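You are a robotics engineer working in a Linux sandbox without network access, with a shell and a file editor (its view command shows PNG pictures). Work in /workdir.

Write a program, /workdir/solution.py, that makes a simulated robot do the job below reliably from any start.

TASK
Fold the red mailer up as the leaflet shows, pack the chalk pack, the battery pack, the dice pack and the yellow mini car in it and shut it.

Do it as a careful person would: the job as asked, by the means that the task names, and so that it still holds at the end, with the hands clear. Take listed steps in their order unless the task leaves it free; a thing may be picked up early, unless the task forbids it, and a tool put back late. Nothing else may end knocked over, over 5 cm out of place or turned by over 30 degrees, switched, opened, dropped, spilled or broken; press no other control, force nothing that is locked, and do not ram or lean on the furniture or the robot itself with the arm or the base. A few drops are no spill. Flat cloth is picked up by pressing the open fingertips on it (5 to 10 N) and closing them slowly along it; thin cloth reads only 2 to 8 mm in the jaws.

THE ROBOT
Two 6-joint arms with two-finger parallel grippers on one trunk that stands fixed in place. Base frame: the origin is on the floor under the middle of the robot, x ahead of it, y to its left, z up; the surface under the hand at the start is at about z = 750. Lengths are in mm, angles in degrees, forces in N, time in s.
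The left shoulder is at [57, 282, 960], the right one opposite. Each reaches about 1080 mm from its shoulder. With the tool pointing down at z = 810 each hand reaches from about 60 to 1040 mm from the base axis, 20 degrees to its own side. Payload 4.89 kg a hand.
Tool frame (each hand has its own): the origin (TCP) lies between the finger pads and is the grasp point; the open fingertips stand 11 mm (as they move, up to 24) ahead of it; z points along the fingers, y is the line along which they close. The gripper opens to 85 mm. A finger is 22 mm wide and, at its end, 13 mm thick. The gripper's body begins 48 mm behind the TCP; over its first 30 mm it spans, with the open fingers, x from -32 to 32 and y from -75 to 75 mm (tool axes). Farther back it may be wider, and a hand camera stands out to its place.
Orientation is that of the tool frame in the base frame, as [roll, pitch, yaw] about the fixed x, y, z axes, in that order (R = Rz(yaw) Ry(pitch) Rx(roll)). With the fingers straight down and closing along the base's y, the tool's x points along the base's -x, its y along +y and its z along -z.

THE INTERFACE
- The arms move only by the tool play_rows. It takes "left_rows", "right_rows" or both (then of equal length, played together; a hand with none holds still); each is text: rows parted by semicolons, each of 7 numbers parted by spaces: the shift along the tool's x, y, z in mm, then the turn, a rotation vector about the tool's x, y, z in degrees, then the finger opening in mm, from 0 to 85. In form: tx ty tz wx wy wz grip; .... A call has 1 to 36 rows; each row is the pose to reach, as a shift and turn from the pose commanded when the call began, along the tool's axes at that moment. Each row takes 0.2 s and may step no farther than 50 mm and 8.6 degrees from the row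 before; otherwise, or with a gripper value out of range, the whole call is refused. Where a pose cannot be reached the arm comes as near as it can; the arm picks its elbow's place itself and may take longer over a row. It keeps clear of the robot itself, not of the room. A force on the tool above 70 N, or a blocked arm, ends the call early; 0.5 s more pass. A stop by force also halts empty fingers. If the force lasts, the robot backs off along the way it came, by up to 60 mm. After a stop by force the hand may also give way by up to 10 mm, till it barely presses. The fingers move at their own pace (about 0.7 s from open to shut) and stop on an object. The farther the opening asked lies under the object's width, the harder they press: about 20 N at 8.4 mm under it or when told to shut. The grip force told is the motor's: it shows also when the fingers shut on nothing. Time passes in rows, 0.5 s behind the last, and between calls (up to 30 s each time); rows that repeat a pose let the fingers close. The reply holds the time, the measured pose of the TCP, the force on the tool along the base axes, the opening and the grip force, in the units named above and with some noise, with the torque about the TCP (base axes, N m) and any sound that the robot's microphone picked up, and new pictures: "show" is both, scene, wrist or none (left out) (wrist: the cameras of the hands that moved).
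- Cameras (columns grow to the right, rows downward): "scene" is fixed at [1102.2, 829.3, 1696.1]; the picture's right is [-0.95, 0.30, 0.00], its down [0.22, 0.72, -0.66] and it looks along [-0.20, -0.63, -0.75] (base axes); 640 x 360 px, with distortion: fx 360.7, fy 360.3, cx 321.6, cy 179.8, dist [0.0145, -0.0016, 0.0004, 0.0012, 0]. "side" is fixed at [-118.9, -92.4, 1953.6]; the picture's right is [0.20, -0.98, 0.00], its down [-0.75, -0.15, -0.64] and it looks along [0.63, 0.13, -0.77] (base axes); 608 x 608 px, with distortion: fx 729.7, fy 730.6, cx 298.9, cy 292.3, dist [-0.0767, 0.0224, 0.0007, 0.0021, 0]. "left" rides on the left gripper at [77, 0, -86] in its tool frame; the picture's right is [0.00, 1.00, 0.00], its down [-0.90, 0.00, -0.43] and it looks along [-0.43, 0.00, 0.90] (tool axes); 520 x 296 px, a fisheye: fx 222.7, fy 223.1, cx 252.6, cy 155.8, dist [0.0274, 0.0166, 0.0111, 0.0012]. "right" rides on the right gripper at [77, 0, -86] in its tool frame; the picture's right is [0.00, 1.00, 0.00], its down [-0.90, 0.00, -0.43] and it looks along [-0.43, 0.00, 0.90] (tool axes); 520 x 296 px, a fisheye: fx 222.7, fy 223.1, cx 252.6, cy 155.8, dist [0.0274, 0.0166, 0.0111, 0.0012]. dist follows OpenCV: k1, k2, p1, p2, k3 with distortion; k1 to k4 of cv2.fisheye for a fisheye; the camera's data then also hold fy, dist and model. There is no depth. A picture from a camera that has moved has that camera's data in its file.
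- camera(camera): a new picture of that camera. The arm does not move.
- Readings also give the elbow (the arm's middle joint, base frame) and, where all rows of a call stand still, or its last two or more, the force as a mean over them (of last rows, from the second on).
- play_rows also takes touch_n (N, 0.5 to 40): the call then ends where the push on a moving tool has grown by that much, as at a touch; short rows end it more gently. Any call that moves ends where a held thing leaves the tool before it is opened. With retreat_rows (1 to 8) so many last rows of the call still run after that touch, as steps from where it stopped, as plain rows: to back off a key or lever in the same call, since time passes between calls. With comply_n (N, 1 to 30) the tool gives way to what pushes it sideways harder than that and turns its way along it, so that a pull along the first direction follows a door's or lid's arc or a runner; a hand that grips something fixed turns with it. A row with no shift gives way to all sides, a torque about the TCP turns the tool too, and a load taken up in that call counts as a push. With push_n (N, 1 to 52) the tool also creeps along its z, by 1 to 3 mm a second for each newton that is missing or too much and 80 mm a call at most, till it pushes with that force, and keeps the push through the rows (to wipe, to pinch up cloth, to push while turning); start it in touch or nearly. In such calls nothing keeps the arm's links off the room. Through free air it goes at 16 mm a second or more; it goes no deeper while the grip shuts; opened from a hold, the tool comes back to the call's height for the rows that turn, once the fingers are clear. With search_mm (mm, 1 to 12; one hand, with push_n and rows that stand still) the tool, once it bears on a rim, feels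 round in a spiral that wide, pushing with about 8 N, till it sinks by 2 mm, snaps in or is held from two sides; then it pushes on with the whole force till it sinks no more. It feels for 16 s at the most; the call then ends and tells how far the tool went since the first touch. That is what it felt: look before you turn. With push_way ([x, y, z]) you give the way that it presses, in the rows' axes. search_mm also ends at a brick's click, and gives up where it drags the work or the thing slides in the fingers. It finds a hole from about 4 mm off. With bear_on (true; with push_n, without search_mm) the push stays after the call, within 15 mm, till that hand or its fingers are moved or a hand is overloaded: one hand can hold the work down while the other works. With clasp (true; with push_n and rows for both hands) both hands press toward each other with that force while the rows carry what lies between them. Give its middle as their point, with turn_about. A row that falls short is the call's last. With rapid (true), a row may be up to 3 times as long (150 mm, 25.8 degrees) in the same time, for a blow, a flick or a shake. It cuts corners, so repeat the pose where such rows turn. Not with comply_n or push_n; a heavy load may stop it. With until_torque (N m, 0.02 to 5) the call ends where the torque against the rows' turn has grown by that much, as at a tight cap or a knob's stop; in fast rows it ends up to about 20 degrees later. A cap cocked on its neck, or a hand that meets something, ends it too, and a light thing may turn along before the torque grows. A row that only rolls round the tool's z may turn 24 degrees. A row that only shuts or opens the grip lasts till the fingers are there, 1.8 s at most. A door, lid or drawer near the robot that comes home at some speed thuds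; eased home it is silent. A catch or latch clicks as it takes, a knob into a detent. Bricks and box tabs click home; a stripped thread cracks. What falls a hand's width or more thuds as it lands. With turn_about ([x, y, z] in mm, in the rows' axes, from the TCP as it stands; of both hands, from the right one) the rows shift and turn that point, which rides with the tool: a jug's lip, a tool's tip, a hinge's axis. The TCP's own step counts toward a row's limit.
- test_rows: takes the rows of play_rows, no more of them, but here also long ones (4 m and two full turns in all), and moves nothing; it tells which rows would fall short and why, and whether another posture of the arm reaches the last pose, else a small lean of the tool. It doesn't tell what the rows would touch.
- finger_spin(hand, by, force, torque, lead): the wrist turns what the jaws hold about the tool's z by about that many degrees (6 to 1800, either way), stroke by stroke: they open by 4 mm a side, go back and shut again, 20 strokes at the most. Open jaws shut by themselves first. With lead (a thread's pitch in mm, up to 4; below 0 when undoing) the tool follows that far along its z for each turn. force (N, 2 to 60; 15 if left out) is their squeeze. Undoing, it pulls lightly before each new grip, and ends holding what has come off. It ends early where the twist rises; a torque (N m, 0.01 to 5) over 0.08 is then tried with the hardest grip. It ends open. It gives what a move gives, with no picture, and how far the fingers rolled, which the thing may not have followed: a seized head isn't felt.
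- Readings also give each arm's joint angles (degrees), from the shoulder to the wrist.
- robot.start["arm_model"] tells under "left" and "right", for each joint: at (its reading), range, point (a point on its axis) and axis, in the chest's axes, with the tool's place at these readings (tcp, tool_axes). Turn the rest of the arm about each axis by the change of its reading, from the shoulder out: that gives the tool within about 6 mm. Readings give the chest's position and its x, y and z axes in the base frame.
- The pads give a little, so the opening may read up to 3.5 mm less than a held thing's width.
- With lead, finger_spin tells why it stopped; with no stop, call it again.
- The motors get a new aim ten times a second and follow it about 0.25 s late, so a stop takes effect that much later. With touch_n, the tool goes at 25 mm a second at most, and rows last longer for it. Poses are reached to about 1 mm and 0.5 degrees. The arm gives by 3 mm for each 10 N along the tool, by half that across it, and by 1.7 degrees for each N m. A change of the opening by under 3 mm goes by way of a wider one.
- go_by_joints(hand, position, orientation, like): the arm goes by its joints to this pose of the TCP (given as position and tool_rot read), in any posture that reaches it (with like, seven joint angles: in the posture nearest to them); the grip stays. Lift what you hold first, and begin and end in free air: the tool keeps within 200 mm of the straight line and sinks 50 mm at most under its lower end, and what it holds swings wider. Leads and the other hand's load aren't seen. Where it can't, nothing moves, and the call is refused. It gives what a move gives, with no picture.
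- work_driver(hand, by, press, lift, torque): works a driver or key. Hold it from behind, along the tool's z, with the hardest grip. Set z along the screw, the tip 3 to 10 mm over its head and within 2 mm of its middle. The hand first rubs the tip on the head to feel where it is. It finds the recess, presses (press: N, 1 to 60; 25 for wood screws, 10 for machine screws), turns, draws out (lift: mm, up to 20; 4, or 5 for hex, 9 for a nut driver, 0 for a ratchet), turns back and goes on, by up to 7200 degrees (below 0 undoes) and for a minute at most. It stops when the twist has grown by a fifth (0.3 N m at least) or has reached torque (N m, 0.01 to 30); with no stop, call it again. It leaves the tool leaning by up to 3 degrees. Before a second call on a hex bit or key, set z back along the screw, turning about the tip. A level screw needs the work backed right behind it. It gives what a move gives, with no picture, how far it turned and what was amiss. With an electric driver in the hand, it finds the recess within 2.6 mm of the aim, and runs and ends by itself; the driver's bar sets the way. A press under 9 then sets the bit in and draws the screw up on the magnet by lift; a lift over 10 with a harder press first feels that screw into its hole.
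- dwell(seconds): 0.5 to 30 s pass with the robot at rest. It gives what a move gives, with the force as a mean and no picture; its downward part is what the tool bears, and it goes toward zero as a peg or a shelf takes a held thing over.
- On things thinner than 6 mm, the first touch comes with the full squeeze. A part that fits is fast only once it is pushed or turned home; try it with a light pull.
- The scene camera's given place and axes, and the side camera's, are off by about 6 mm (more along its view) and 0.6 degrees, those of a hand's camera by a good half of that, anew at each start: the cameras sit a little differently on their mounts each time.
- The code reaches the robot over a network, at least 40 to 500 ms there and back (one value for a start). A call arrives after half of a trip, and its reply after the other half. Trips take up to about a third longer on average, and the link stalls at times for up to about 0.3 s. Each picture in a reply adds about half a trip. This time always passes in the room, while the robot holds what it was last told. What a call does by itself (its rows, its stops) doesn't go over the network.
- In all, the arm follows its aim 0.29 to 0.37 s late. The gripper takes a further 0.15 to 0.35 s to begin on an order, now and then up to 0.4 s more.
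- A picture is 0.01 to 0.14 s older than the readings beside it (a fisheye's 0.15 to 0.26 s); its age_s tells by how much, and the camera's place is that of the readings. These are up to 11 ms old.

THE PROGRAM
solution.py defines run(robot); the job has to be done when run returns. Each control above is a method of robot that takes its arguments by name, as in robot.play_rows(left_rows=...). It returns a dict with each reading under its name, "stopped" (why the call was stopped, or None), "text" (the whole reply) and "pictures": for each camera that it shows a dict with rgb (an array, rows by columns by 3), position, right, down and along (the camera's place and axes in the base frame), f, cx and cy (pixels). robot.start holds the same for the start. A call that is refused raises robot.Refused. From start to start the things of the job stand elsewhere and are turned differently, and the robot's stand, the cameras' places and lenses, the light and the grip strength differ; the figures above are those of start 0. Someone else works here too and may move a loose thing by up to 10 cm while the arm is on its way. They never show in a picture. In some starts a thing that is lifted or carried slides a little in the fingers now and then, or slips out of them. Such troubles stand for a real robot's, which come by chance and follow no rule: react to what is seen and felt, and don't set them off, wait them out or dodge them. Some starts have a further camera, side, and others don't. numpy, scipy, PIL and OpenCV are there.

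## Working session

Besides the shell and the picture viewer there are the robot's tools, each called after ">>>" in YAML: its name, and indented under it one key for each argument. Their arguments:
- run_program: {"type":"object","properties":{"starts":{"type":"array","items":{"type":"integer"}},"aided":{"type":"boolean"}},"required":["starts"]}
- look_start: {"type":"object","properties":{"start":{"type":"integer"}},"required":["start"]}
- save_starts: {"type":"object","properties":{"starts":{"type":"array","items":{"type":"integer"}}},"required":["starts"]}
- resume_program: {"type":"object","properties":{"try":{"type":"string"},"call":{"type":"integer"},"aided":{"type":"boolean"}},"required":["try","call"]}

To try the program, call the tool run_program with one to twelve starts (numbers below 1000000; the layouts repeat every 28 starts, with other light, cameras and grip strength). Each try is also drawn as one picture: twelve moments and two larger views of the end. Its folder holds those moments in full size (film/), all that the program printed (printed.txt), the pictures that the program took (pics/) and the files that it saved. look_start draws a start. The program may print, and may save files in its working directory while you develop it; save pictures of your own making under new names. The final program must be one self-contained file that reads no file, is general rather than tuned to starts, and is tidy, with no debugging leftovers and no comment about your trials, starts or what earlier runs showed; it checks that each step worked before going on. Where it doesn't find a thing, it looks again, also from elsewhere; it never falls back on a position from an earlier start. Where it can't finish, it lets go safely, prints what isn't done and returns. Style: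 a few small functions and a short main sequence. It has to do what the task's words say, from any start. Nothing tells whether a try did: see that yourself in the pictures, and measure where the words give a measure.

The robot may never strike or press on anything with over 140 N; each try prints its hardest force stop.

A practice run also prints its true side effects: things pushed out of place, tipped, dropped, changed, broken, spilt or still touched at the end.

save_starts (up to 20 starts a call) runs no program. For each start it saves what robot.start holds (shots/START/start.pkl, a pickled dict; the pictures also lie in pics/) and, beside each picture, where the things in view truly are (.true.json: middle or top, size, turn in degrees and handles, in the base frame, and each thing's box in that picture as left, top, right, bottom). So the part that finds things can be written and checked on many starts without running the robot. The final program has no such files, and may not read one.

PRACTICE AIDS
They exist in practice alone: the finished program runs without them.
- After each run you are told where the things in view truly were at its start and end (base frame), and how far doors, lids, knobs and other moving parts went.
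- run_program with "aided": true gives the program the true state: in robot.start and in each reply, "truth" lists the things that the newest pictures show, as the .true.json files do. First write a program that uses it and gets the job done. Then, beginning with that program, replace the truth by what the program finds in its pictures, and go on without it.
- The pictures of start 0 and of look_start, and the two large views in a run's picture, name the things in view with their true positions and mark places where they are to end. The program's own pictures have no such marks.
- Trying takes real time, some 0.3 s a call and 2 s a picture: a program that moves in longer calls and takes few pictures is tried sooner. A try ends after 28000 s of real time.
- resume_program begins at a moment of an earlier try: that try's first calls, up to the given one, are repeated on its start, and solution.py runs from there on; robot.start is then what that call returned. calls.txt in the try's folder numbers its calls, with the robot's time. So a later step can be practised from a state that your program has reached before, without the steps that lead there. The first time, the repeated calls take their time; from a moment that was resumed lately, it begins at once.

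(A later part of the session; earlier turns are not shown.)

```bash
cd /workdir/src; cat 10_geometry.py 20_mailer.py 30_arms.py
```

```text
"""Fold the red mailer, pack the four goods in it and shut it.

One hand pins the mailer to the table while the other works on a crease.  Before each step the mailer is
measured in the pictures and the step is rehearsed against a model of the arms and the room; where it
would not fit, the mailer is first slid to a better place.  Units are mm, degrees, N and s.
"""
import contextlib
import itertools
import re
from collections import namedtuple

import cv2
import numpy as np
from scipy import ndimage, sparse
from scipy.spatial import ConvexHull, cKDTree
from scipy.spatial.transform import Rotation

X, Y, Z = np.eye(3)
TABLE = 750.0
HANDS = ("left", "right")
CAMERAS = ("scene", *HANDS)
OTHER = {"left": "right", "right": "left"}
BOTH = (1, -1)


class Trouble(Exception):
    """A step did not go as it should."""


# ---------------------------------------------------------------- geometry

def sin(degrees):
    return np.sin(np.radians(degrees))


def cos(degrees):
    return np.cos(np.radians(degrees))


def atan(y, x):
    return np.degrees(np.arctan2(y, x))


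def wrap(degrees):
    return (degrees + 180) % 360 - 180


def vec(*parts):
    return np.array(parts, float)


def norm(v):
    return np.linalg.norm(v, axis=-1)


def unit(v):
    return v / norm(v)[..., None]


def dot(a, b):
    return (a * b).sum(-1)


def heading(degrees):
    return np.stack([cos(degrees), sin(degrees), 0 * degrees], -1)


def turn(axis, degrees):
    return Rotation.from_rotvec(np.multiply.outer(degrees, axis), degrees=True).as_matrix()


def axes(z, x):
    """Axes with this z and with x as near as may be to the given one."""
    z = unit(z)
    x = unit(x - z * (x @ z))
    return np.c_[x, np.cross(z, x), z]


class Pose:
    """A place and axes; for a tool also the finger opening."""

    def __init__(self, p, R, grip=0.0):
        self.p, self.R, self.grip = np.asarray(p, float), R, grip

    def __matmul__(self, other):
        return Pose(self.p + self.R @ other.p, self.R @ other.R, other.grip)

    def inverse(self):
        return Pose(-self.R.T @ self.p, self.R.T)

    def apply(self, points):
        return self.p + points @ self.R.T

    def shifted(self, by):
        return Pose(self.p + by, self.R, self.grip)

    def backed(self, distance):
        return self.shifted(-distance * self.R[:, 2])

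    def opened(self, grip):
        return Pose(self.p, self.R, grip)


WORLD = Pose((0, 0, 0), np.eye(3))


def on_table(x, y, yaw):
    return Pose((x, y, TABLE), turn(Z, yaw))


def placed(points, places):
    """The points of a thing that stands on the table, for each of the places (x, y, yaw)."""
    return at_height(places[:, :2], TABLE)[:, None] + points @ turn(Z, -places[:, 2])


def at_height(points, z):
    return np.c_[points, np.full(len(points), z)]


def rim_of(outline, spacing):
    """Points along the sides of a polygon, and the outward direction at each."""
    corners = at_height(np.array(outline, float), 0)
    ahead = np.roll(corners, -1, 0)
    sense = np.sign(np.cross(corners, ahead)[:, 2].sum())
    points, outward = [], []
    for a, b in zip(corners, ahead):
        count = int(norm(b - a) / spacing) + 1
        points += [a + (b - a) * (i + .5) / count for i in range(count)]
        outward += [sense * np.cross(unit(b - a), Z)] * count
    return np.array(points), np.array(outward)


def between(poses, step=45, swing=8):
    """The poses after the first, with as many put between them as these limits ask for."""
    rows = []
    for a, b in zip(poses, poses[1:]):
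        spin = Rotation.from_matrix(a.R.T @ b.R).as_rotvec(degrees=True)
        count = int(max(norm(b.p - a.p) / step, norm(spin) / swing)) + 1
        parts = np.arange(1, count + 1) / count
        rows += [Pose(a.p + t * (b.p - a.p), a.R @ R, a.grip + t * (b.grip - a.grip))
                 for t, R in zip(parts, turn(spin, parts))]
    return rows


def finger_length(grip):
    """How far the fingertips stand ahead of the TCP."""
    return np.sqrt(57 ** 2 - (grip / 2 - 6) ** 2) - 32.7


def leaning(toward, degrees, camera):
    """Tool axes with the fingers down, the wrist tipped toward one side and the camera on another."""
    return axes(-Z * cos(degrees) - toward * sin(degrees), camera)


def tips(point, R, grip=0.0):
    """The tool pose that has the middle between the fingertips at the point."""
    return Pose(point - R[:, 2] * finger_length(grip), R, grip)


def outer_tip(point, out, lean, camera, grip=85.0):
    """The tool pose, leaning outward, that has the end of the outer finger's pad at the point."""
    across = out * cos(lean) - Z * sin(lean)
    return tips(point - across * grip / 2, leaning(out, lean, camera), grip)


# ---------------------------------------------------------------- the mailer
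# Its frame lies on the table under the middle of the base, x to the right and y toward the lid.

CARD = 2.7
HALF_DEPTH, WALL, LID, WING_ROOT = 56.6, 58.5, 109.4, 91.8
SIDE = {1: "right", -1: "left"}
Panel = namedtuple("Panel", "parent hinge out outline")


def cut_blank():
    """The panels of the flat blank, each with the crease on which it hangs."""
    def mirrored(half):
        return half + [(-x, y) for x, y in reversed(half)]

    def strip(x0, y0, x1, y1):
        return [(x0, -y0), (x1, -y1), (x1, y1), (x0, y0)]

    panels = {
        "base": Panel(None, None, None, mirrored([(103.2, -56.6), (103.2, 56.6)])),
        "front wall": Panel("base", -56.6 * Y, -Y, mirrored([(100, -56.6), (100, -115), (11.5, -115), (6, -105)])),
        "back wall": Panel("base", 56.6 * Y, Y, mirrored([(100, 56.6), (100, 115.1)])),
        "lid": Panel("back wall", 115.1 * Y, Y, mirrored([(91.8, 115.1), (91.8, 224.5)])),
        "tuck flap": Panel("lid", 224.5 * Y, Y, mirrored([(87.2, 224.5), (86.2, 260), (80, 271), (67, 276.3)])),
    }
    ear = [(100, 58.5), (151.5, 60), (151.5, 97), (126, 111), (100, 112.6)]
    wing = [(91.8, 116), (109, 123.5), (124, 137.5), (141, 163), (141, 199.5), (91.8, 217.3)]
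    for s, side in SIDE.items():
        for name, parent, x, outline in (
                ("front ear", "front wall", 100, [(x, -y) for x, y in ear]),
                ("back ear", "back wall", 100, ear),
                ("lid wing", "lid", WING_ROOT, wing),
                ("outer wall", "base", 103.2, strip(103.2, 56.6, 162.3, 56.6)),
                ("wall top", f"{side} outer wall", 162.3, strip(162.3, 53, 169.1, 53)),
                ("inner wall", f"{side} wall top", 169.1, strip(169.1, 53, 225, 50.3))):
            panels[f"{side} {name}"] = Panel(parent, s * x * X, s * X, [(s * x, y) for x, y in outline])
    return panels


def carried_by(name):
    """The panels that move when this one is folded."""
    return [name] + [far for near, panel in PANELS.items() if panel.parent == name for far in carried_by(near)]


def insides(spacing):
    """Evenly spread points inside each panel."""
    lattice = np.array(list(itertools.product(np.arange(-216, 217, spacing), np.arange(-110, 277, spacing), [1.0])))
    return {name: lattice[(lattice @ bounds.T).max(1) < 0] for name, bounds in BOUNDS.items()}


PANELS = cut_blank()
CREASES = list(PANELS)[1:]
RIMS = {name: rim_of(panel.outline, 7) for name, panel in PANELS.items()}
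BOUNDS = {name: ConvexHull(panel.outline).equations for name, panel in PANELS.items()}
COARSE, FINE = insides(24), insides(8)
FACES = {name: np.vstack([COARSE[name], RIMS[name][0][::5], at_height(PANELS[name].outline, 1)]) for name in PANELS}


def folded(angles):
    """The pose of each panel in the mailer's frame, for these angles of the creases."""
    poses = {"base": WORLD}
    turns = turn(np.cross([PANELS[name].out for name in CREASES], Z) * [[angles[name]] for name in CREASES], 1.0)
    for name, R in zip(CREASES, turns):
        hinge = PANELS[name].hinge + Z * CARD / 2
        poses[name] = poses[PANELS[name].parent] @ Pose(hinge - R @ hinge, R)
    return poses


class Mailer:
    """Where the mailer lies (x, y, yaw) and how far each of its creases is folded."""

    def __init__(self, place=(0, 0, 0), angles=()):
        self.place = vec(*place)
        self.angles = {**dict.fromkeys(CREASES, 0.0), **dict(angles)}

    @property
    def frame(self):
        return on_table(*self.place)

    def bent(self, angles):
        return Mailer(self.place, {**self.angles, **angles})

    def points(self, which=FACES):
        """Points all over the card, in the mailer's frame."""
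        return np.vstack([pose.apply(which[name]) for name, pose in folded(self.angles).items()])

    @property
    def lid_lean(self):
        """How far the lid leans back from upright."""
        return 90 - self.angles["back wall"] - self.angles["lid"]

    def lid_axes(self, lean):
        """The middle of the lid's hinge, the way up the lid and the way out of its inner face, at this lean."""
        wall = self.angles["back wall"]
        hinge = vec(0, HALF_DEPTH + WALL * cos(wall), CARD / 2 + WALL * sin(wall))
        return hinge, vec(0, sin(lean), cos(lean)), vec(0, -cos(lean), sin(lean))


# ---------------------------------------------------------------- the arms and the room as solids

UPPER_ARM, FOREARM, WRIST_LINK, WRIST_OFFSET, WRIST_TO_TCP = 425.0, 392.2, 100.0, 134.0, 242.0
SHOULDER = {"left": vec(60, 420, 960), "right": vec(60, -420, 960)}
ARM_RADII = vec(62, 62, 62, 62, 50, 50, 50, 58, 46, 46, 48, 44, 42)
TOOL_RADII = vec(11, 11, 16, 16, 34, 34, 42, 24)
RADII = np.r_[ARM_RADII, TOOL_RADII]
TOOL = slice(len(ARM_RADII), None)
Posture = namedtuple("Posture", "balls slack")


def tool_balls(grip):
    """Centres of balls that fill the gripper and its camera, in the tool's frame."""
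    finger, tip = grip / 2 + 5, finger_length(grip)
    return np.array([(0, finger, tip - 11), (0, -finger, tip - 11), (0, finger + 8, tip - 42),
                     (0, -finger - 8, tip - 42), (0, 38, -72), (0, -38, -72), (0, 0, -120), (77, 0, -90)])


def posture(name, poses, places=None):
    """An arm along a path, which is given in the base frame or else in the mailer's at each of the places.

    Gives the centres of balls that fill the arm and how far it stays from its limits, by place and pose.
    """
    origin, spin = np.zeros((1, 3)), np.eye(3)[None]
    if places is not None:
        origin, spin = at_height(places[:, :2], TABLE), turn(Z, places[:, 2])
    p = origin[:, None] + np.array([pose.p for pose in poses]) @ spin.transpose(0, 2, 1)
    R = spin[:, None] @ np.array([pose.R for pose in poses])
    hand, shoulder, z = (1 if name == "right" else -1), SHOULDER[name], R[..., 2]
    wrist = p - WRIST_TO_TCP * z
    reach = wrist - shoulder
    radius = np.maximum(norm(reach[..., :2]), WRIST_OFFSET)
    out = heading(atan(reach[..., 1], reach[..., 0]) - hand * np.degrees(np.arcsin(WRIST_OFFSET / radius)))
    inward = hand * np.cross(Z, out)
    pitch = atan(dot(z, out), -z[..., 2])[..., None]
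    link = out * cos(pitch) + Z * sin(pitch)
    knuckle = wrist - WRIST_LINK * link
    far, high = dot(knuckle - shoulder, out), knuckle[..., 2] - shoulder[2]
    span = np.hypot(far, high)
    bend = np.degrees(np.arccos(np.clip((span ** 2 - UPPER_ARM ** 2 - FOREARM ** 2) / (2 * UPPER_ARM * FOREARM), -1, 1)))
    lift = atan(far, high) - atan(FOREARM * sin(bend), UPPER_ARM + FOREARM * cos(bend))
    elbow = shoulder + UPPER_ARM * (out * sin(lift)[..., None] + Z * cos(lift)[..., None])
    cuff = knuckle - 127 * inward
    roll = atan(-dot(R[..., 0], np.cross(z, link)), -dot(R[..., 0], link))
    slack = np.min([UPPER_ARM + FOREARM - span, radius - WRIST_OFFSET - 50, 4 * (160 - bend), 4 * (lift + 90),
                    4 * (lift + bend + pitch[..., 0] + 60), 4 * (174 - abs(roll)), 400 * (.93 - abs(dot(z, inward))),
                    cuff[..., 2] - TABLE - 73], 0)
    slack[:, 1:][abs(np.diff(roll)) > 180] = -100
    arm = [shoulder + 138 * inward + t * (elbow - shoulder) for t in (0, .5, 1)]
    arm += [elbow + t * (cuff - elbow) for t in (0, .3, .55, .8, 1)]
    arm += [knuckle - 20 * link, knuckle + 30 * link, wrist - 20 * z, wrist + 30 * z, wrist + 80 * z]
    tool = p[..., None, :] + np.array([tool_balls(pose.grip) for pose in poses]) @ R.swapaxes(-1, -2)
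    return Posture(np.concatenate([np.stack(arm, -2), tool], -2).astype(np.float32), slack)


def gap_between(balls, still):
    """The least gap, by place, between an arm on its path and the other at rest."""
    squares = dot(balls, balls)[..., None] + dot(still, still)[..., None, :] - 2 * balls @ still.swapaxes(-1, -2)
    return (np.sqrt(np.maximum(squares.min(-3), 0)) - RADII[:, None] - RADII).min((-1, -2))


class Solid:
    """A convex solid, bounded by planes, each given as a point and an outward normal."""

    def __init__(self, *planes):
        self.planes = planes
        self.normals = np.array([normal for _, normal in planes], np.float32)
        self.offsets = np.array([point @ normal for point, normal in planes], np.float32)

    def distance(self, points):
        return (self.normals @ points.reshape(-1, 3).T - self.offsets[:, None]).max(0).reshape(points.shape[:-1])


def block(frame, size):
    """A block that stands on the frame's origin."""
    sides = [(frame.apply(s * axis * half), frame.R @ (s * axis))
             for axis, half in ((X, size[0] / 2), (Y, size[1] / 2)) for s in BOTH]
    return Solid(*sides, (frame.apply(Z * size[2]), Z))


DEPTH, SHEET, BOARD = 600, (420, 297), (150, 300, 9)
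LEANING_SHEET = Pose(SHEET[1] / 2 * vec(0, sin(30), cos(30)), turn(X, 60))


def leaflet_sheet(place):
    return on_table(*place) @ LEANING_SHEET


class Room:
    """The places of the table's front edge, the leaflet and the board, and what has to keep clear of them."""

    def __init__(self, table, leaflet, board):
        self.table, self.leaflet, self.board = table, leaflet, board

    def solids(self):
        table, sheet = on_table(*self.table), leaflet_sheet(self.leaflet)
        tent = block(on_table(*self.leaflet) @ Pose(130 * Y, np.eye(3)), (SHEET[0], 260, 260))
        return (Solid((table.apply(DEPTH * Y), -table.R[:, 1])), Solid(*tent.planes, (sheet.p, sheet.R[:, 2])),
                block(on_table(0, 0, 0), (380, 1160, 60)), block(on_table(*self.board), (*BOARD[:2], 32)))

    def gap(self, points, radii=0.0):
        return np.min([solid.distance(points) for solid in self.solids()], 0) - radii

    def support(self, points):
        """How far points lie within the table's front edge and between the things that stand on it."""
        x, y, _ = np.moveaxis(on_table(*self.table).inverse().apply(points), -1, 0)
        ends = on_table(*self.table).inverse().apply(at_height(np.array([self.leaflet[:2], self.board[:2]]), TABLE))[:, 0]
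        return np.minimum(y, np.minimum(x - ends.min() + 80, ends.max() + 80 - x))

    def margin(self, arm):
        """How far an arm stays from its limits and from the room, by place."""
        return np.minimum(arm.slack, self.gap(arm.balls, RADII).min(-1)).min(-1)

    def mailer_margin(self, mailer, places):
        """How far the mailer stays from other things and its base from the table's edge, by place."""
        def margin(some):
            return np.minimum(self.gap(placed(points, some)).min(-1), self.support(placed(FACES["base"], some)).min(-1))

        points = mailer.points()
        return np.hstack([margin(places[i:i + 500]) for i in range(0, len(places), 500)])
```

```bash
cd /workdir/src; cat 40_robot.py 60_plan.py
```

```text
# ---------------------------------------------------------------- moving the hands

class Rig:
    """The robot, its latest readings and what is known of the room and the mailer."""

    def __init__(self, robot):
        self.robot, self.readings, self.heard = robot, dict(robot.start), ""
        self.room, self.mailer = None, Mailer()
        self.mounts = {camera: np.zeros(6) for camera in CAMERAS}
        self.hands = {name: Hand(self, name) for name in HANDS}

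    def call(self, control, **arguments):
        reply = getattr(self.robot, control)(**arguments)
        self.readings.update(reply)
        self.heard += " ".join(re.findall(r"heard:.*", reply["text"]))
        return reply


class Hand:
    """One hand.  Poses and directions are in the mailer's frame unless another is named."""

    def __init__(self, rig, name):
        self.rig, self.name = rig, name
        self.aim = self.measured().opened(min(self.opening, 85))

    def reading(self, what):
        return np.array(self.rig.readings[f"{self.name}_{what}"], float)

    @property
    def opening(self):
        return float(self.reading("opening"))

    @property
    def here(self):
        return self.rig.mailer.frame.inverse() @ self.aim

    def measured(self):
        return Pose(self.reading("position"), Rotation.from_euler("xyz", self.reading("tool_rot"), True).as_matrix())

    def felt(self, direction):
        """The force on the tool along a direction."""
        return self.reading("wrist_force") @ self.rig.mailer.frame.R @ direction

    def take_stock(self):
        """Work out the commanded pose anew from the measured one and from how the arm gives under load."""
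        pose = self.measured()
        load = pose.R.T @ self.reading("wrist_force")
        give = load * (.17, .17, .3) if norm(load) > 2.5 else np.zeros(3)
        self.aim = pose.shifted(-pose.R @ give).opened(self.aim.grip)

    def row_text(self, pose):
        step = self.aim.inverse() @ pose
        numbers = (*step.p, *Rotation.from_matrix(step.R).as_rotvec(degrees=True), np.clip(pose.grip, 0, 85))
        return " ".join(f"{number:.2f}" for number in numbers)

    def play(self, rows, **options):
        """Play rows in the base frame, in as many calls as it takes.  Tells whether a touch ended them."""
        while rows:
            near = itertools.takewhile(lambda row: np.trace(self.aim.R.T @ row.R) > -.7, rows[:36])
            count = max(1, len(list(near)))
            text = "; ".join(map(self.row_text, rows[:count]))
            stopped = self.rig.call("play_rows", **{f"{self.name}_rows": text}, **options)["stopped"]
            self.aim = rows[count - 1]
            if stopped or "push_n" in options:
                self.take_stock()
            if stopped and "held thing left" in stopped:
                done = int(re.search(r"row (\d+)", stopped).group(1))
                rows = between([self.aim, rows[done - 1]]) + rows[done:]
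            elif stopped and "touch_n" in options:
                return True
            elif stopped:
                raise Trouble(f"the {self.name} arm was stopped: {stopped}")
            else:
                rows = rows[count:]
        return False

    def move(self, *poses, step=45, hold=0, frame=None, **options):
        frame = frame or self.rig.mailer.frame
        rows = between([self.aim] + [frame @ pose for pose in poses], step)
        return self.play(rows + rows[-1:] * hold, **options)

    def arrive(self, *poses, frame=None):
        """Move through free air and make sure of where the hand has come to."""
        self.move(*poses, frame=frame)
        goal = self.aim
        self.take_stock()
        if norm(self.aim.p - goal.p) > 3.5:
            self.move(goal, frame=WORLD)
            self.take_stock()
        self.require(norm(self.aim.p - goal.p) < 7, f"the {self.name} hand fell short")

    def travel(self, pose, frame=None):
        """Go to a pose in free air by a way that is clear of everything."""
        goal = (frame or self.rig.mailer.frame) @ pose
        self.arrive(*clear_way(self.rig, self.name, goal), frame=WORLD)

    def grip(self, opening, hold=2):
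        self.move(self.here.opened(opening), hold=hold)

    def press(self, force, rows=6, keep=False):
        """Press straight down; with keep, go on pressing while the other hand works."""
        way = [float(part) for part in self.aim.R.T @ -Z]
        self.play([self.aim] * rows, push_n=force, push_way=way, **({"bear_on": True} if keep else {}))

    def ease_off(self):
        self.move(self.measured().shifted(Z * 18).opened(self.aim.grip), frame=WORLD)
        self.take_stock()

    def wait(self, seconds):
        self.rig.call("dwell", seconds=seconds)

    def look(self, expected=()):
        """Measure the mailer again, which has to lie about where it lay when the step was planned."""
        before = self.rig.mailer.place
        measure(self.rig, shoot(self.rig), dict(expected))
        self.require(norm((self.rig.mailer.place - before) * (1, 1, 2.5)) < 16, "the mailer has moved")

    def back_out(self):
        """Let go, and draw the fingers out of whatever they were doing."""
        self.take_stock()
        if self.reading("grasp_force") > 3 and self.opening > 1:
            self.grip(min(85, self.opening + 16))
        low = 210 - (self.aim.p[2] - TABLE)
        if low > 0:
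            self.move(self.aim.backed(min(low, 70)), self.aim.backed(min(low, 70)).shifted(Z * low / 2), frame=WORLD, step=15)

    def require(self, condition, complaint):
        if not condition:
            raise Trouble(complaint)


class Rehearsal:
    """Stands in for a hand: notes the poses that a step asks for and has everything go well."""

    opening = 0.0

    def __init__(self):
        self.poses, self.footing = [], []

    @property
    def here(self):
        return self.poses[-1]

    def move(self, *poses, **options):
        self.poses += poses
        return True

    arrive = travel = move

    def press(self, force, **options):
        self.footing += list(self.here.apply(tool_balls(self.here.grip)[:2]))

    def felt(self, direction):
        return 20.0

    def nothing(self, *arguments, **options):
        pass

    grip = ease_off = wait = look = require = nothing


# ---------------------------------------------------------------- planning

Way = namedtuple("Way", "hand work pin")
ENOUGH, PLENTY = 8.0, 40.0


def standing(rig, name):
    return posture(name, [rig.hands[name].aim]).balls


def free_gaps(rig, name, poses):
    """For each pose of a path in free air, the least gap to limits, room, table, mailer and other arm."""
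    arm = posture(name, poses)
    balls = arm.balls[0]
    card = cKDTree(rig.mailer.frame.apply(rig.mailer.points())).query(balls)[0]
    gaps = np.min([rig.room.gap(balls), card, balls[..., 2] - TABLE + 10], 0) - RADII
    other = gap_between(balls[:, None], standing(rig, OTHER[name]))
    return np.min([arm.slack[0], gaps.min(-1), other - 10], 0)


def arched_path(start, goal, bulge, laps):
    """Poses from start to goal: the wrist bulges out on the way and the tool rolls by so many laps more."""
    def twist(R):
        rest = axes(R[:, 2], X).T @ R
        return atan(rest[1, 0], rest[0, 0])

    roll = wrap(twist(goal.R) - twist(start.R)) + 360 * laps
    first, last = start.backed(WRIST_TO_TCP), goal.backed(WRIST_TO_TCP)
    knots = [(0, 0), *((t, 1) for t in np.linspace(0, 1, 6 + int(abs(roll) / 30))), (1, 0)]
    poses = []
    for t, out in knots:
        R = axes((1 - t) * start.R[:, 2] + t * goal.R[:, 2], X) @ turn(Z, twist(start.R) + t * roll)
        wrist = Pose((1 - t) * first.p + t * last.p + out * bulge, R, start.grip + t * (goal.grip - start.grip))
        poses.append(wrist.backed(-WRIST_TO_TCP))
    return poses


def clear_way(rig, name, goal):
    """The shortest of several arched paths to the goal that keeps clear of everything."""
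    start = rig.hands[name].aim
    home = unit((SHOULDER[name] - (start.p + goal.p) / 2) * (1, 1, 0))
    wanted = min(25, *free_gaps(rig, name, [start]), *free_gaps(rig, name, [goal])) - 4
    bulges = [up * Z + back * home for up in (0, 50, 110, 180, 260) for back in (0, 70, 160, -90)]
    best = (-np.inf, None)
    for bulge, laps in itertools.product(sorted(bulges, key=norm), (0, 1, -1)):
        path = arched_path(start, goal, bulge, laps)
        gap = free_gaps(rig, name, between(path, 30, 20)).min()
        best = max(best, (gap, path), key=lambda pair: pair[0])
        if gap >= wanted:
            break
    if best[0] < min(wanted, 0) - 5:
        raise Trouble(f"no clear way for the {name} hand")
    return best[1]


def viewpoint(target, bearing, tilt, distance):
    """The tool pose whose camera looks at the target from this side, tilt and distance."""
    R = leaning(heading(bearing), tilt - 10, heading(bearing))
    eye = target + distance * (heading(bearing) * sin(tilt) + Z * cos(tilt))
    return Pose(eye - R @ (77, 0, -86), R, 85)


def go_to_first(rig, name, poses, suits=lambda pose: True):
    """Take the hand to the first of the poses that suits and that it can get to."""
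    for pose in poses:
        if free_gaps(rig, name, [pose])[0] > 25 and suits(pose):
            try:
                path = clear_way(rig, name, pose)
            except Trouble:
                continue
            rig.hands[name].arrive(*path, frame=WORLD)
            return True
    return False


def watch(rig, name, suits=lambda pose: True):
    """Take the hand to its own side of the mailer, with its camera on it."""
    target = rig.mailer.frame.apply(vec(0, 30, 40))
    home = SHOULDER[name] - target
    outward = -1 if name == "left" else 1
    views = itertools.product((440, 540, 660), (10, -10, 30, -30, 55, -55, 80, -80), (42, 28, 55))
    return go_to_first(rig, name, (viewpoint(target, atan(home[1], home[0]) + outward * aside, tilt, distance)
                                   for distance, aside, tilt in views), suits)


def make_room(rig, name, path):
    """Get the other hand out of the way of this one's path, which is given in the base frame."""
    other, balls = OTHER[name], posture(name, path).balls

    def clear(pose):
        return gap_between(balls, posture(other, [pose]).balls)[0] > 35

    if not clear(rig.hands[other].aim) and not watch(rig, other, clear):
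        bearings = vec(0, 30, 60, 90) * (1 if other == "left" else -1)
        parks = [Pose(SHOULDER[other] + 380 * heading(b) + 150 * Z, axes(-Z, -heading(b)), 85) for b in bearings]
        if not go_to_first(rig, other, parks, clear):
            raise Trouble(f"the {other} hand cannot make room")


def rehearse(work, mailer):
    """The poses that tell whether a piece of work fits, and the points that need the table under them."""
    hand = Rehearsal()
    work(hand, mailer)
    kept = hand.poses[:1]
    for pose in hand.poses:
        marks = np.array([(0, 0, -WRIST_TO_TCP), (80, 0, 0)])
        if min(norm(pose.apply(marks) - seen.apply(marks)).max() for seen in kept) > 22:
            kept.append(pose)
    return kept, np.array([0 * Z, *hand.footing])


def rate_ways(room, step, mailer, places):
    """The margin that each way of doing a step leaves, by way and place."""
    rehearsals = {work: rehearse(work, mailer) for work in {way.work for way in step.ways}}

    def rate(some):
        arms, margins = {}, []

        def arm(name, path):
            if (name, id(path)) not in arms:
                held = posture(name, path, some)
                arms[name, id(path)] = held.balls, np.minimum(room.margin(held), PLENTY)
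            return arms[name, id(path)]

        for way in step.ways:
            path, footing = rehearsals[way.work]
            worker, margin = arm(way.hand, path)
            margin = np.minimum(margin, room.support(placed(footing, some)).min(-1))
            if way.pin:
                holder, holder_margin = arm(OTHER[way.hand], way.pin)
                margin = np.minimum(margin, holder_margin)
                fits = margin > 0
                margin[fits] = np.minimum(margin[fits], gap_between(worker[fits], holder[fits, -1:]) + 10)
            margins.append(margin)
        return margins

    return np.hstack([rate(places[i:i + 150]) for i in range(0, len(places), 150)])


def lies_clear(room, step, mailer, places):
    """How clear of everything the mailer lies before and after a step, by place."""
    return np.minimum(*(room.mailer_margin(shape, places) for shape in (mailer, mailer.bent(step.result))))


def ways_that_fit(rig, step):
    """The ways in which a step can be done where the mailer lies, the roomiest first."""
    here = rig.mailer.place[None]
    if lies_clear(rig.room, step, rig.mailer, here)[0] < 0:
        return []
    margins = rate_ways(rig.room, step, rig.mailer, here)[:, 0]
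    return [step.ways[i] for i in np.argsort(-margins, kind="stable") if margins[i] > ENOUGH]


def best_next_place(rig, steps, places, effort):
    """The index of the place at which the most of the coming steps fit well, for the least effort."""
    score, live, mailer, best = -effort / 150, np.flatnonzero(np.isfinite(effort)), rig.mailer, None
    for step in steps:
        live = live[lies_clear(rig.room, step, mailer, places[live]) > 12]
        live = np.random.default_rng(0).permutation(live)[:4000]
        margins = rate_ways(rig.room, step, mailer, places[live]).max(0) if len(live) else live
        live, margins = live[margins > ENOUGH + 4], margins[margins > ENOUGH + 4]
        if not len(live):
            break
        score[live] += 5 + 6 * np.log(margins / ENOUGH)
        best = max([*live, *([] if best is None else [best])], key=score.__getitem__)
        mailer = mailer.bent(step.result)
    if best is None:
        raise Trouble("there is no room for it")
    return best


def slide_graph(rig, places, grips):
    """The moves between the places of a lattice, in one layer for each grip and a first one for having let go."""
    listed = places.reshape(-1, 3)
    margin = np.full(len(listed), -np.inf)
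    near = (rig.room.support(at_height(listed[:, :2], TABLE)) > 40) & (abs(listed - rig.mailer.place)[:, :2].max(1) < 390)
    margin[near] = rig.room.mailer_margin(rig.mailer, listed[near])
    free = np.flatnonzero(margin > min(5, rig.room.mailer_margin(rig.mailer, rig.mailer.place[None])[0] - 2))
    node = np.arange(len(listed)).reshape(places.shape[:3])
    toll = 1 + np.clip(5 - margin / 5, 0, 20) ** 2 / 2
    links = []
    for layer, (name, poses) in enumerate(grips, 1):
        held, offset = np.zeros(len(listed), bool), layer * len(listed)
        for some in np.array_split(free, len(free) // 2000 + 1):
            held[some] = rig.room.margin(posture(name, poses, listed[some])) > 2 * ENOUGH
        a = np.flatnonzero(held)
        links.append((np.full(len(a), 250.0), a, a + offset))
        for shift in ((1, 0, 0), (0, 1, 0), (0, 0, 1), (1, 1, 0), (1, -1, 0)):
            b = np.roll(node, shift, (0, 1, 2)).ravel()[a]
            links.append((20 * norm(vec(*shift)) * (toll[a] + toll[b])[held[b]] / 2, a[held[b]] + offset, b[held[b]] + offset))
    lengths, *ends = map(np.concatenate, zip(*links))
    return sparse.csr_matrix((lengths, ends), (len(listed) * (len(grips) + 1),) * 2)


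def slide_route(rig, steps, grips, turns):
    """The legs, each a grip and a row of places, by which the mailer is best slid for the coming steps."""
    offsets = np.arange(-400, 401, 20)
    places = np.stack(np.meshgrid(offsets, offsets, turns, indexing="ij"), -1) + rig.mailer.place
    listed = places.reshape(-1, 3)
    start = norm(listed - rig.mailer.place).argmin()
    effort, before = sparse.csgraph.dijkstra(slide_graph(rig, places, grips), False, start, True)
    nodes = [best_next_place(rig, steps, listed, effort[:len(listed)])]
    while nodes[0] != start:
        nodes.insert(0, before[nodes[0]])
    return [(grips[layer - 1], listed[[node % len(listed) for node in leg]])
            for layer, leg in itertools.groupby(nodes, lambda node: node // len(listed)) if layer]


def smoothed(track):
    """Closely spaced places along a track, which start and end gently."""
    track = np.c_[track[:, :2], np.unwrap(track[:, 2], period=360)]
    return ndimage.uniform_filter1d(np.repeat(track[[0, *range(len(track)), -1]], 4, 0), 8, 0, mode="nearest")[3:-2]
```

```bash
cd /workdir/src; cat 65_looking.py 70_steps.py
```

```text
# ---------------------------------------------------------------- looking

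def shoot(rig, cameras=CAMERAS):
    rig.call("dwell", seconds=.5)
    return [View(rig, camera, rig.call("camera", camera=camera)["pictures"][camera]) for camera in cameras]


def measure(rig, views, expected):
    """Bring the mailer's place and the expected creases up to date.  Tells how well the views bear them out."""
    known = rig.mailer
    seen, share = measure_mailer(views, [known.bent(expected), known][:1 + bool(expected)], list(expected))
    if share > .4:
        shift = seen.place - known.place
        known.place = known.place + shift / (2 if norm(shift * (1, 1, 2.5)) < 4 else 1)
        known.angles.update({name: seen.angles[name] for name in expected})
    return share


def survey(rig, expected=()):
    """Look at the mailer from both sides, from elsewhere if need be, and at the board."""
    used = []
    for _ in range(4):
        for name in HANDS:
            watch(rig, name, lambda pose: all(norm(pose.p - place) > 100 for place in used))
        views = shoot(rig)
        if measure(rig, views, dict(expected)) > .55:
            board, score = best_place(in_all([*map(board_score, views)]), rig.room.board, (105, 105, 24), (15, 15, 8))
            rig.room.board = board if score > .5 else rig.room.board
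            return
        used += [hand.aim.p for hand in rig.hands.values()]
    raise Trouble("the mailer cannot be made out")


def peer(rig, name, target, asides):
    """Take the hand to where its camera looks down on the target from close by."""
    home = atan(*(SHOULDER[name] - target)[1::-1])
    return go_to_first(rig, name, [viewpoint(target, home + aside, tilt, distance)
                                   for aside in asides for tilt in (15, 25) for distance in (330, 280)])


def overview(rig):
    """Find the blank and the room roughly; if the arms hide them, draw these back."""
    for _ in range(3):
        rig.room = None
        views = shoot(rig)
        try:
            rig.room = find_room(views, find_blank(views[0]))
            rig.mailer = Mailer(find_blank(views[0]))
            return
        except Trouble as trouble:
            complaint = trouble
        for name, hand in rig.hands.items():
            hand.move(hand.aim.shifted((SHOULDER[name] + vec(330, 0, 150) - hand.aim.p) / 2), frame=WORLD)
    raise complaint


def get_bearings(rig):
    """Find everything, and learn from several pictures of the flat blank how the cameras sit on their mounts."""
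    for wanted in (.88, .8, .7, .6):
        overview(rig)
        views = []
        for name in HANDS:
            watch(rig, name)
        for name in HANDS:
            for aside in (-80, 80):
                peer(rig, name, rig.mailer.frame.apply(vec(0, 60, 0)), (aside, .7 * aside, .4 * aside))
                views += shoot(rig, [name])
            watch(rig, name)
        views += shoot(rig, HANDS)
        rig.mailer.place = best_place(overlap(views, rig.mailer), rig.mailer.place, (60, 60, 8), (10, 10, 4))[0]
        views += shoot(rig, ["scene"])
        fit_outline(views, rig.mailer, dict.fromkeys(CREASES, .01), rig.mounts, (14, 10, 8, 5, 3, 3))
        if agreement(views, rig.mailer) > wanted:
            rig.room = find_room(views, rig.mailer.place)
            return
        for mount in rig.mounts.values():
            mount[:] = 0
    raise Trouble("the pictures of the blank do not agree")


def search(rig, name, good):
    """Where a good is.  The hand looks from where it stands, then over the board, the mailer and round about."""
    board, box = on_table(*rig.room.board).p, rig.mailer.frame.p
    around = [middle + 170 * heading(bearing) for middle in (board, box) for bearing in (0, 90, 180, 270)]
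    for target in [None, board, box, (board + box) / 2, *around]:
        if target is None or peer(rig, name, target, (0, 40, -40, 80, -80)):
            view, = shoot(rig, [name])
            spot = spot_good(view, rig.room, good)
            if spot and norm(spot.middle - view.pose.p) < 560:
                return spot
    raise Trouble(f"the {good.name} is not to be found")

# ---------------------------------------------------------------- folding
# A crease springs back by a good third, so each is bent well past square and held there for a while.

def pin(x, y, bearing, lean, camera=None):
    """The poses over and on a spot of the base where the shut fingers hold it down."""
    toward = heading(bearing)
    spot = tips(vec(x, y, CARD + 5 + 7 * sin(lean)), leaning(toward, lean, toward if camera is None else camera))
    return [spot.shifted(Z * 130), spot]


def nip(hand, edge, out, radius, camera):
    """Raise a flat edge a little: press a finger pad against it and lift by friction."""
    def beside(gap, height):
        return outer_tip(edge + gap * out + height * Z, out, 2.5, camera)

    def lifted(angle, squeeze):
        return touch.shifted(Z * (2 + radius * sin(angle)) - out * (squeeze + radius * (1 - cos(angle))))

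    hand.travel(beside(8, 75))
    for _ in range(4):
        hand.look()
        hand.arrive(beside(8, 14))
        hand.move(beside(7, 4.5))
        hand.press(4)
        hand.move(*(hand.here.shifted(-out * gone) for gone in range(2, 24, 2)), touch_n=7)
        touch, squeeze = hand.here, 6.0
        for _ in range(3):
            hand.move(touch.shifted(-out * squeeze), hold=1)
            if hand.felt(out) > 13:
                break
            squeeze += np.clip((15.5 - hand.felt(out)) / 2.2, 1, 4)
        hand.move(*(lifted(angle, squeeze) for angle in np.linspace(200 / radius, 36, 7)))
        caught = hand.felt(out) > 2
        hand.move(lifted(28, .8 * squeeze), lifted(20, .5 * squeeze), lifted(14, -15), lifted(14, -25), beside(15, 55))
        if caught:
            return
    raise Trouble("the edge slips off the finger")


def scoop(hand, edge, out, radius, camera, top):
    """Get a finger under a raised edge and swing it up."""
    def at(angle, clear=0):
        height = radius * np.radians(angle)
        under = np.interp(height, (0, 5, 15, 30, 50), (3, 5, 8, 11, 13)) - clear
        point = edge - out * radius + Z * 3 + (out * cos(angle) + Z * sin(angle)) * (radius - under)
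        return outer_tip(point, out, np.interp(height, (0, 15), (15, 30)), camera)

    hand.look()
    hand.arrive(at(0, 12).shifted(Z * 45), at(0, 12).shifted(Z * 8))
    hand.move(at(0, 10), at(0), *(at(angle) for angle in np.linspace(250 / radius, top, 2 + top // 7)), hold=5)
    hand.move(*(at(angle) for angle in np.arange(top, .3 * top, -8)), at(.3 * top, 25), at(.3 * top, 35))
    hand.arrive(at(0, 25).shifted(Z * (radius * sin(top / 2) + 25)))


def sweeper(x, out, camera):
    """Poses of the shut fingers behind the front or back wall, by angle and distance from its crease."""
    def at(angle, radius=46, lean=None, aside=0):
        lean = np.clip(42 - .6 * (angle - 80), 0, 42) if lean is None else lean
        point = (x + aside) * X + out * (HALF_DEPTH + radius * cos(angle)) + Z * radius * sin(angle)
        return tips(point + 11 * (out * cos(lean) - Z * sin(lean)), leaning(out, lean, camera))
    return at


def raise_front(hand, mailer, x, camera):
    edge = vec(x, -HALF_DEPTH - WALL, 0)
    if mailer.angles["front wall"] < 9:
        nip(hand, edge, -Y, WALL, camera)
    else:
        hand.travel(outer_tip(edge - 12 * Y + 75 * Z, -Y, 15, camera))
    scoop(hand, edge, -Y, WALL, camera, 95)


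def fold_back(hand, mailer, s, camera):
    """Lift the lid by a wing, go under it and sweep the back wall over."""
    at, wing = sweeper(67 * s, Y, camera), 50 * s
    if mailer.angles["back wall"] < 12:
        nip(hand, vec(117 * s, 211, 0), Y, 97, camera)
        scoop(hand, vec(117 * s, 212.5, 0), Y, 156, camera, 60)
    hand.travel(at(25, 205, 15, wing))
    hand.look({"back wall": 18, "lid": 10})
    hand.require(mailer.angles["back wall"] > 8, "the lid is still flat")
    hand.arrive(at(8, 185, 15, wing))
    under_wing = ((8, 150, 15), (20, 143, 25), (35, 138, 30), (50, 136, 35), (65, 134, 40), (80, 132, 42))
    hand.move(*(at(*spot, wing) for spot in under_wing), at(82, 120, 42), at(85, 80, 42), at(88, 48, 38), step=20)
    hand.move(*(at(angle) for angle in (*range(100, 160, 10), 158, 164, 170)))
    hand.wait(15)
    hand.move(*(at(angle) for angle in range(160, 70, -10)), at(72), at(65, 100, 45), at(50, 150, 30))


def fold_front(hand, mailer, s):
    at = sweeper(45 * s, -Y, s * X)
    hand.travel(at(40, 130))
    hand.look()
    hand.arrive(at(26, 90))
    hand.move(at(22, 50), *(at(angle) for angle in (*range(40, 164, 12), 164)))
    hand.wait(10)
    hand.move(*(at(angle) for angle in (145, 135, 120, 105, 90, 72)), at(60, 115))


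def fold_ears(hand, mailer, s):
    """Sweep the two ears of one side in with the shut fingers."""
    R = turn(X, 10) @ leaning(s * X, 40, -Y)
    for end, name in ((-1, "front"), (1, "back")):
        def spot(x, y, z):
            return tips(vec(s * x, end * y, z), R)

        def at(angle):
            return spot(100 + 34 * cos(angle) + 13 * sin(angle), HALF_DEPTH - 34 * sin(angle) + 13 * cos(angle), 15)

        if mailer.angles[f"{SIDE[s]} {name} ear"] > 70:
            continue
        hand.travel(spot(175, 112, 75))
        hand.look()
        hand.arrive(spot(150, 112, 35))
        hand.move(spot(137, 108, 15), spot(137, 75, 15), *(at(angle) for angle in range(45, 151, 15)), step=25)
        hand.wait(5)
        hand.move(*(at(angle) for angle in range(135, 59, -15)), spot(165, 25, 50), spot(180, 25, 90))


def roll_side(hand, mailer, s):
    """Stand the outer wall up, roll the inner wall over the ears and press its tabs home."""
    def at(x, z, lean=0, grip=0):
        return tips(vec(s * x, 0, z), leaning(s * X, lean, -Y), grip)

    def under_strip(angle, radius, lean):
        return at(116 + radius * cos(angle), radius * sin(angle) - 10, lean, 35)

    outer = f"{SIDE[s]} outer wall"
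    if mailer.angles[outer] < 32:
        nip(hand, 225.5 * s * X, s * X, 57, -Y)
        scoop(hand, 225.5 * s * X, s * X, 122, -Y, 108)
        hand.look({outer: 46, f"{SIDE[s]} inner wall": 9})
        hand.require(mailer.angles[outer] > 32, "the side strip is still flat")
    if mailer.angles[outer] < 80:
        angle = np.clip(mailer.angles[outer], 42, 60) - 10
        hand.travel(under_strip(angle + 5, 150, 20))
        hand.look()
        hand.move(under_strip(angle, 125, 28), under_strip(angle + 8, 108, 34), at(165, 75, 40, 35), at(125, 80, 45, 35), step=20)
        hand.move(at(100, 68, 42, 35), at(92, 55, 38, 35), at(90, 40, 20, 35), at(88, 22, 5, 36), at(88, 6, 0, 36), step=8)
    else:
        hand.travel(at(88, 130, 0, 36))
        hand.look()
        hand.move(at(88, 6, 0, 36), step=12)
    hand.move(*(at(105.5 - grip / 2, 6 + .15 * (36 - grip), 0, grip) for grip in range(33, 8, -3)), at(100, 10), hold=6)
    hand.move(at(100, 8, 0, 22), hold=3)
    hand.arrive(at(100, 78, 0, 22))
    hand.grip(0, hold=3)
    hand.move(at(99, 66))
    hand.press(25, rows=9)
    hand.ease_off()
    hand.arrive(at(115, 115))


LID_STOP = 24.0


def lid_stop(s):
    """The poses of a hand that holds the base down while the lid lies against its body."""
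    spot = tips(vec(-18 * s, -14, CARD + 8), leaning(Y, LID_STOP, -Y))
    ahead = tips(vec(-18 * s, -25, 130), leaning(Y, 0, -Y))
    return [ahead, tips(vec(-18 * s, -25, 40), leaning(Y, 10, -Y)), spot]


def fold_wing(hand, mailer, s):
    """Push a wing round from behind, then squeeze it against the lid."""
    hinge, up, inside = mailer.lid_axes(LID_STOP + 1.5)
    R = axes(-s * X * sin(44) - up * cos(44), s * X)

    def at(out, ahead, grip=38, height=55):
        return tips(hinge + s * X * (WING_ROOT + out) + inside * (ahead - grip / 2) + up * height, R, grip)

    hand.travel(at(95, -25, height=80))
    hand.look()
    hand.arrive(at(60, -28))
    hand.move(at(34, -26), at(34, -12), at(35, 0), at(33, 12), at(25, 24), at(13, 28), at(0, 28), at(-27, 28), step=8)
    hand.move(at(-27, 11, 13), hold=4)
    hand.wait(8)
    hand.move(at(-27, 28), at(40, 28), step=8)
    hand.arrive(at(85, 28, height=85))


def fold_tuck(hand, mailer, x, camera):
    """Pinch the tuck flap and crease it, though not so far that it loses the spring that keeps the lid shut."""
    def at(angle, lean, distance=20, grip=0):
        hinge, up, inside = mailer.lid_axes(lean)
        along = up * cos(angle) + inside * sin(angle)
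        return tips(hinge + up * LID + along * distance + x * X, axes(-along, camera), grip)

    hand.travel(at(mailer.angles["tuck flap"], mailer.lid_lean, 85, 40))
    hand.look({name: mailer.angles[name] for name in ("lid", "tuck flap")})
    angle, lean = mailer.angles["tuck flap"], mailer.lid_lean
    hand.arrive(at(angle, lean, 66, 40))
    hand.move(at(angle, lean, 20, 40))
    hand.grip(0, hold=3)
    hand.move(*(at(angle + (110 - angle) * t, lean + (45 - lean) * min(1, 1.5 * t)) for t in np.linspace(0, 1, 16)))
    hand.wait(1)
    hand.move(*(at(110 - 45 * t, 45 - 12 * t) for t in np.linspace(0, 1, 8)))
    hand.grip(30, hold=3)
    hand.arrive(at(65, 33, 95, 30))


# ---------------------------------------------------------------- packing and shutting

BITE = 4.0


def grasp(rig, name, spot):
    """The better of the two grasps across a good, with the fingertips on the table's level."""
    def merit(pose):
        arm = posture(name, [pose.shifted(Z * 40), pose.shifted(Z * 120)])
        return min(rig.room.margin(arm)[0], 15) + np.trace(pose.R.T @ rig.hands[name].aim.R)

    return max((tips(spot.middle, axes(-Z, s * heading(spot.yaw)), min(spot.width + 20, 60)) for s in BOTH), key=merit)


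def pick_up(rig, name, good):
    """Hover over a good till it is seen right below, feel for what it lies on and take it.  Gives the grasp."""
    hand, spot = rig.hands[name], search(rig, name, good)
    for _ in range(5):
        above = grasp(rig, name, spot).shifted(Z * 100)
        make_room(rig, name, [above, above.shifted(-Z * 100)])
        hand.travel(above, WORLD)
        aimed, spot = spot, search(rig, name, good)
        if norm(spot.middle - aimed.middle) < 12 and norm(hand.aim.p - above.p) < 8:
            break
    else:
        raise Trouble(f"the {good.name} does not stay put")
    low = grasp(rig, name, spot._replace(width=min(spot.width, good.size[1] + 2)))
    hand.arrive(low.shifted(Z * 42), frame=WORLD)
    hand.move(low.shifted(-Z * 3), touch_n=3, step=4, frame=WORLD)
    floor = hand.measured().p[2] - low.p[2]
    hand.require(floor < BOARD[2] + 5, f"something is in the way of the {good.name}")
    held = tips(spot.middle + Z * (floor + BITE), low.R, good.size[1])
    hand.move(held.opened(low.grip), held.opened(0), hold=5, frame=WORLD)
    hand.require(hand.opening > 12, f"the fingers missed the {good.name}")
    hand.arrive(held.shifted(Z * 95).opened(0), frame=WORLD)
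    return held


def put_back(hand, held):
    if hand.opening > 12:
        hand.move(hand.aim.shifted(Z * 60), frame=WORLD)
        hand.travel(held.shifted(Z * 60).opened(0), WORLD)
        hand.move(held.shifted(-Z * 3).opened(0), touch_n=3, step=4, frame=WORLD)
        hand.grip(hand.opening + 14, hold=3)


def put_in(hand, mailer, good):
    """Set a good down in the mailer, then shove it to the left to make room for the next."""
    width = good.size[1]

    def at(x, height, grip=0, span=width):
        return tips(vec(x, 3, CARD + BITE + height), axes(-Z, -Y), span).opened(grip)

    hand.travel(at(good.set_down, 105))
    hand.look()
    hand.require(hand.opening > 12, f"the {good.name} has slipped out")
    hand.arrive(at(good.set_down, 80))
    hand.move(at(good.set_down, -2), touch_n=3, step=5)
    hand.require(hand.here.p[2] < at(0, 30).p[2], f"the {good.name} does not go in")
    hand.grip(max(width, hand.opening) + 6, hold=3)
    hand.move(hand.here.shifted(Z * 34), step=10)
    if good.shove_to is not None:
        start, end = good.set_down + width / 2 + 20, good.shove_to + width / 2 + 13
        hand.grip(0, hold=3)
        hand.move(at(start, 34, span=0), at(start, 1, span=0), at(end, 1, span=0), at(end + 6, 1, span=0), step=8)
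    hand.arrive(hand.here.shifted(Z * 110))


def wall_pin(s):
    """The poses of a hand that holds the mailer down by the top of a side wall, clear of the lid."""
    R, across = leaning(s * X, 48, -Y), s * X * cos(48) - Z * sin(48)
    return [tips(vec(s * x, -5, z) + across * 18, R, 36) for x, z in ((125, 130), (100.5, 85), (100.5, 65))]


def shut_lid(hand, mailer, x, camera):
    """Straddle lid and tuck flap: one fingertip brings the lid down, the other steers the flap behind the wall."""
    span, reach = 46.0, 36.0

    def at(gape, back, lean=0, grip=85):
        hinge, up, inside = mailer.bent({"back wall": 91}).lid_axes(gape - 90)
        across = -Y * cos(lean) - Z * sin(lean)
        corner = hinge + up * (LID + CARD / 2) + x * X - inside * CARD / 2
        point = corner - up * back
        point = point + across * min(0, (corner - point) @ across)
        return tips(point + across * grip / 2, leaning(-Y, lean, camera), grip)

    def steering(gape, tuck):
        back = np.sqrt(span ** 2 - (reach * sin(tuck)) ** 2) - reach * cos(tuck)
        return at(gape, back, atan(reach * sin(tuck), back + reach * cos(tuck)) - gape, span), back

    gape = 90 + mailer.lid_lean
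    if gape > 55:
        hand.travel(at(gape + 10, 10).shifted(Z * 70))
        hand.look({"lid": mailer.angles["lid"]})
        gape = 90 + mailer.lid_lean
        hand.arrive(at(gape + 10, 10))
        hand.move(*(at(g, np.interp(g, (35, 90), (16, 10))) for g in np.linspace(gape, 35, 16)))
        hand.move(*(at(35, 16, grip=grip) for grip in np.linspace(85, span, 11)[1:]), hold=2)
    else:
        hand.travel(at(35, 16, grip=span).shifted(Z * 70))
        hand.look()
        hand.move(at(35, 16, grip=span), step=6)
    hand.snap()
    hand.move(*(steering(35, tuck)[0] for tuck in range(62, 115, 4)))
    hand.snap()
    hand.move(*(steering(g, 114)[0] for g in range(33, 24, -2)), steering(23, 112)[0], steering(22, 108)[0])
    hand.snap()
    back = steering(22, 108)[1]
    hand.move(*(at(21, back, lean, span + 24 - lean) for lean in (20, 16, 12, 8, 4, 0)))
    hand.snap()
    hand.move(*(at(g, back, grip=70) for g in range(18, -1, -3)))
    hand.press(10)
    hand.snap()
    hand.wait(10)
    hand.move(hand.here.shifted(Z * 15), step=3)
    hand.arrive(hand.here.shifted(Z * 90))
```

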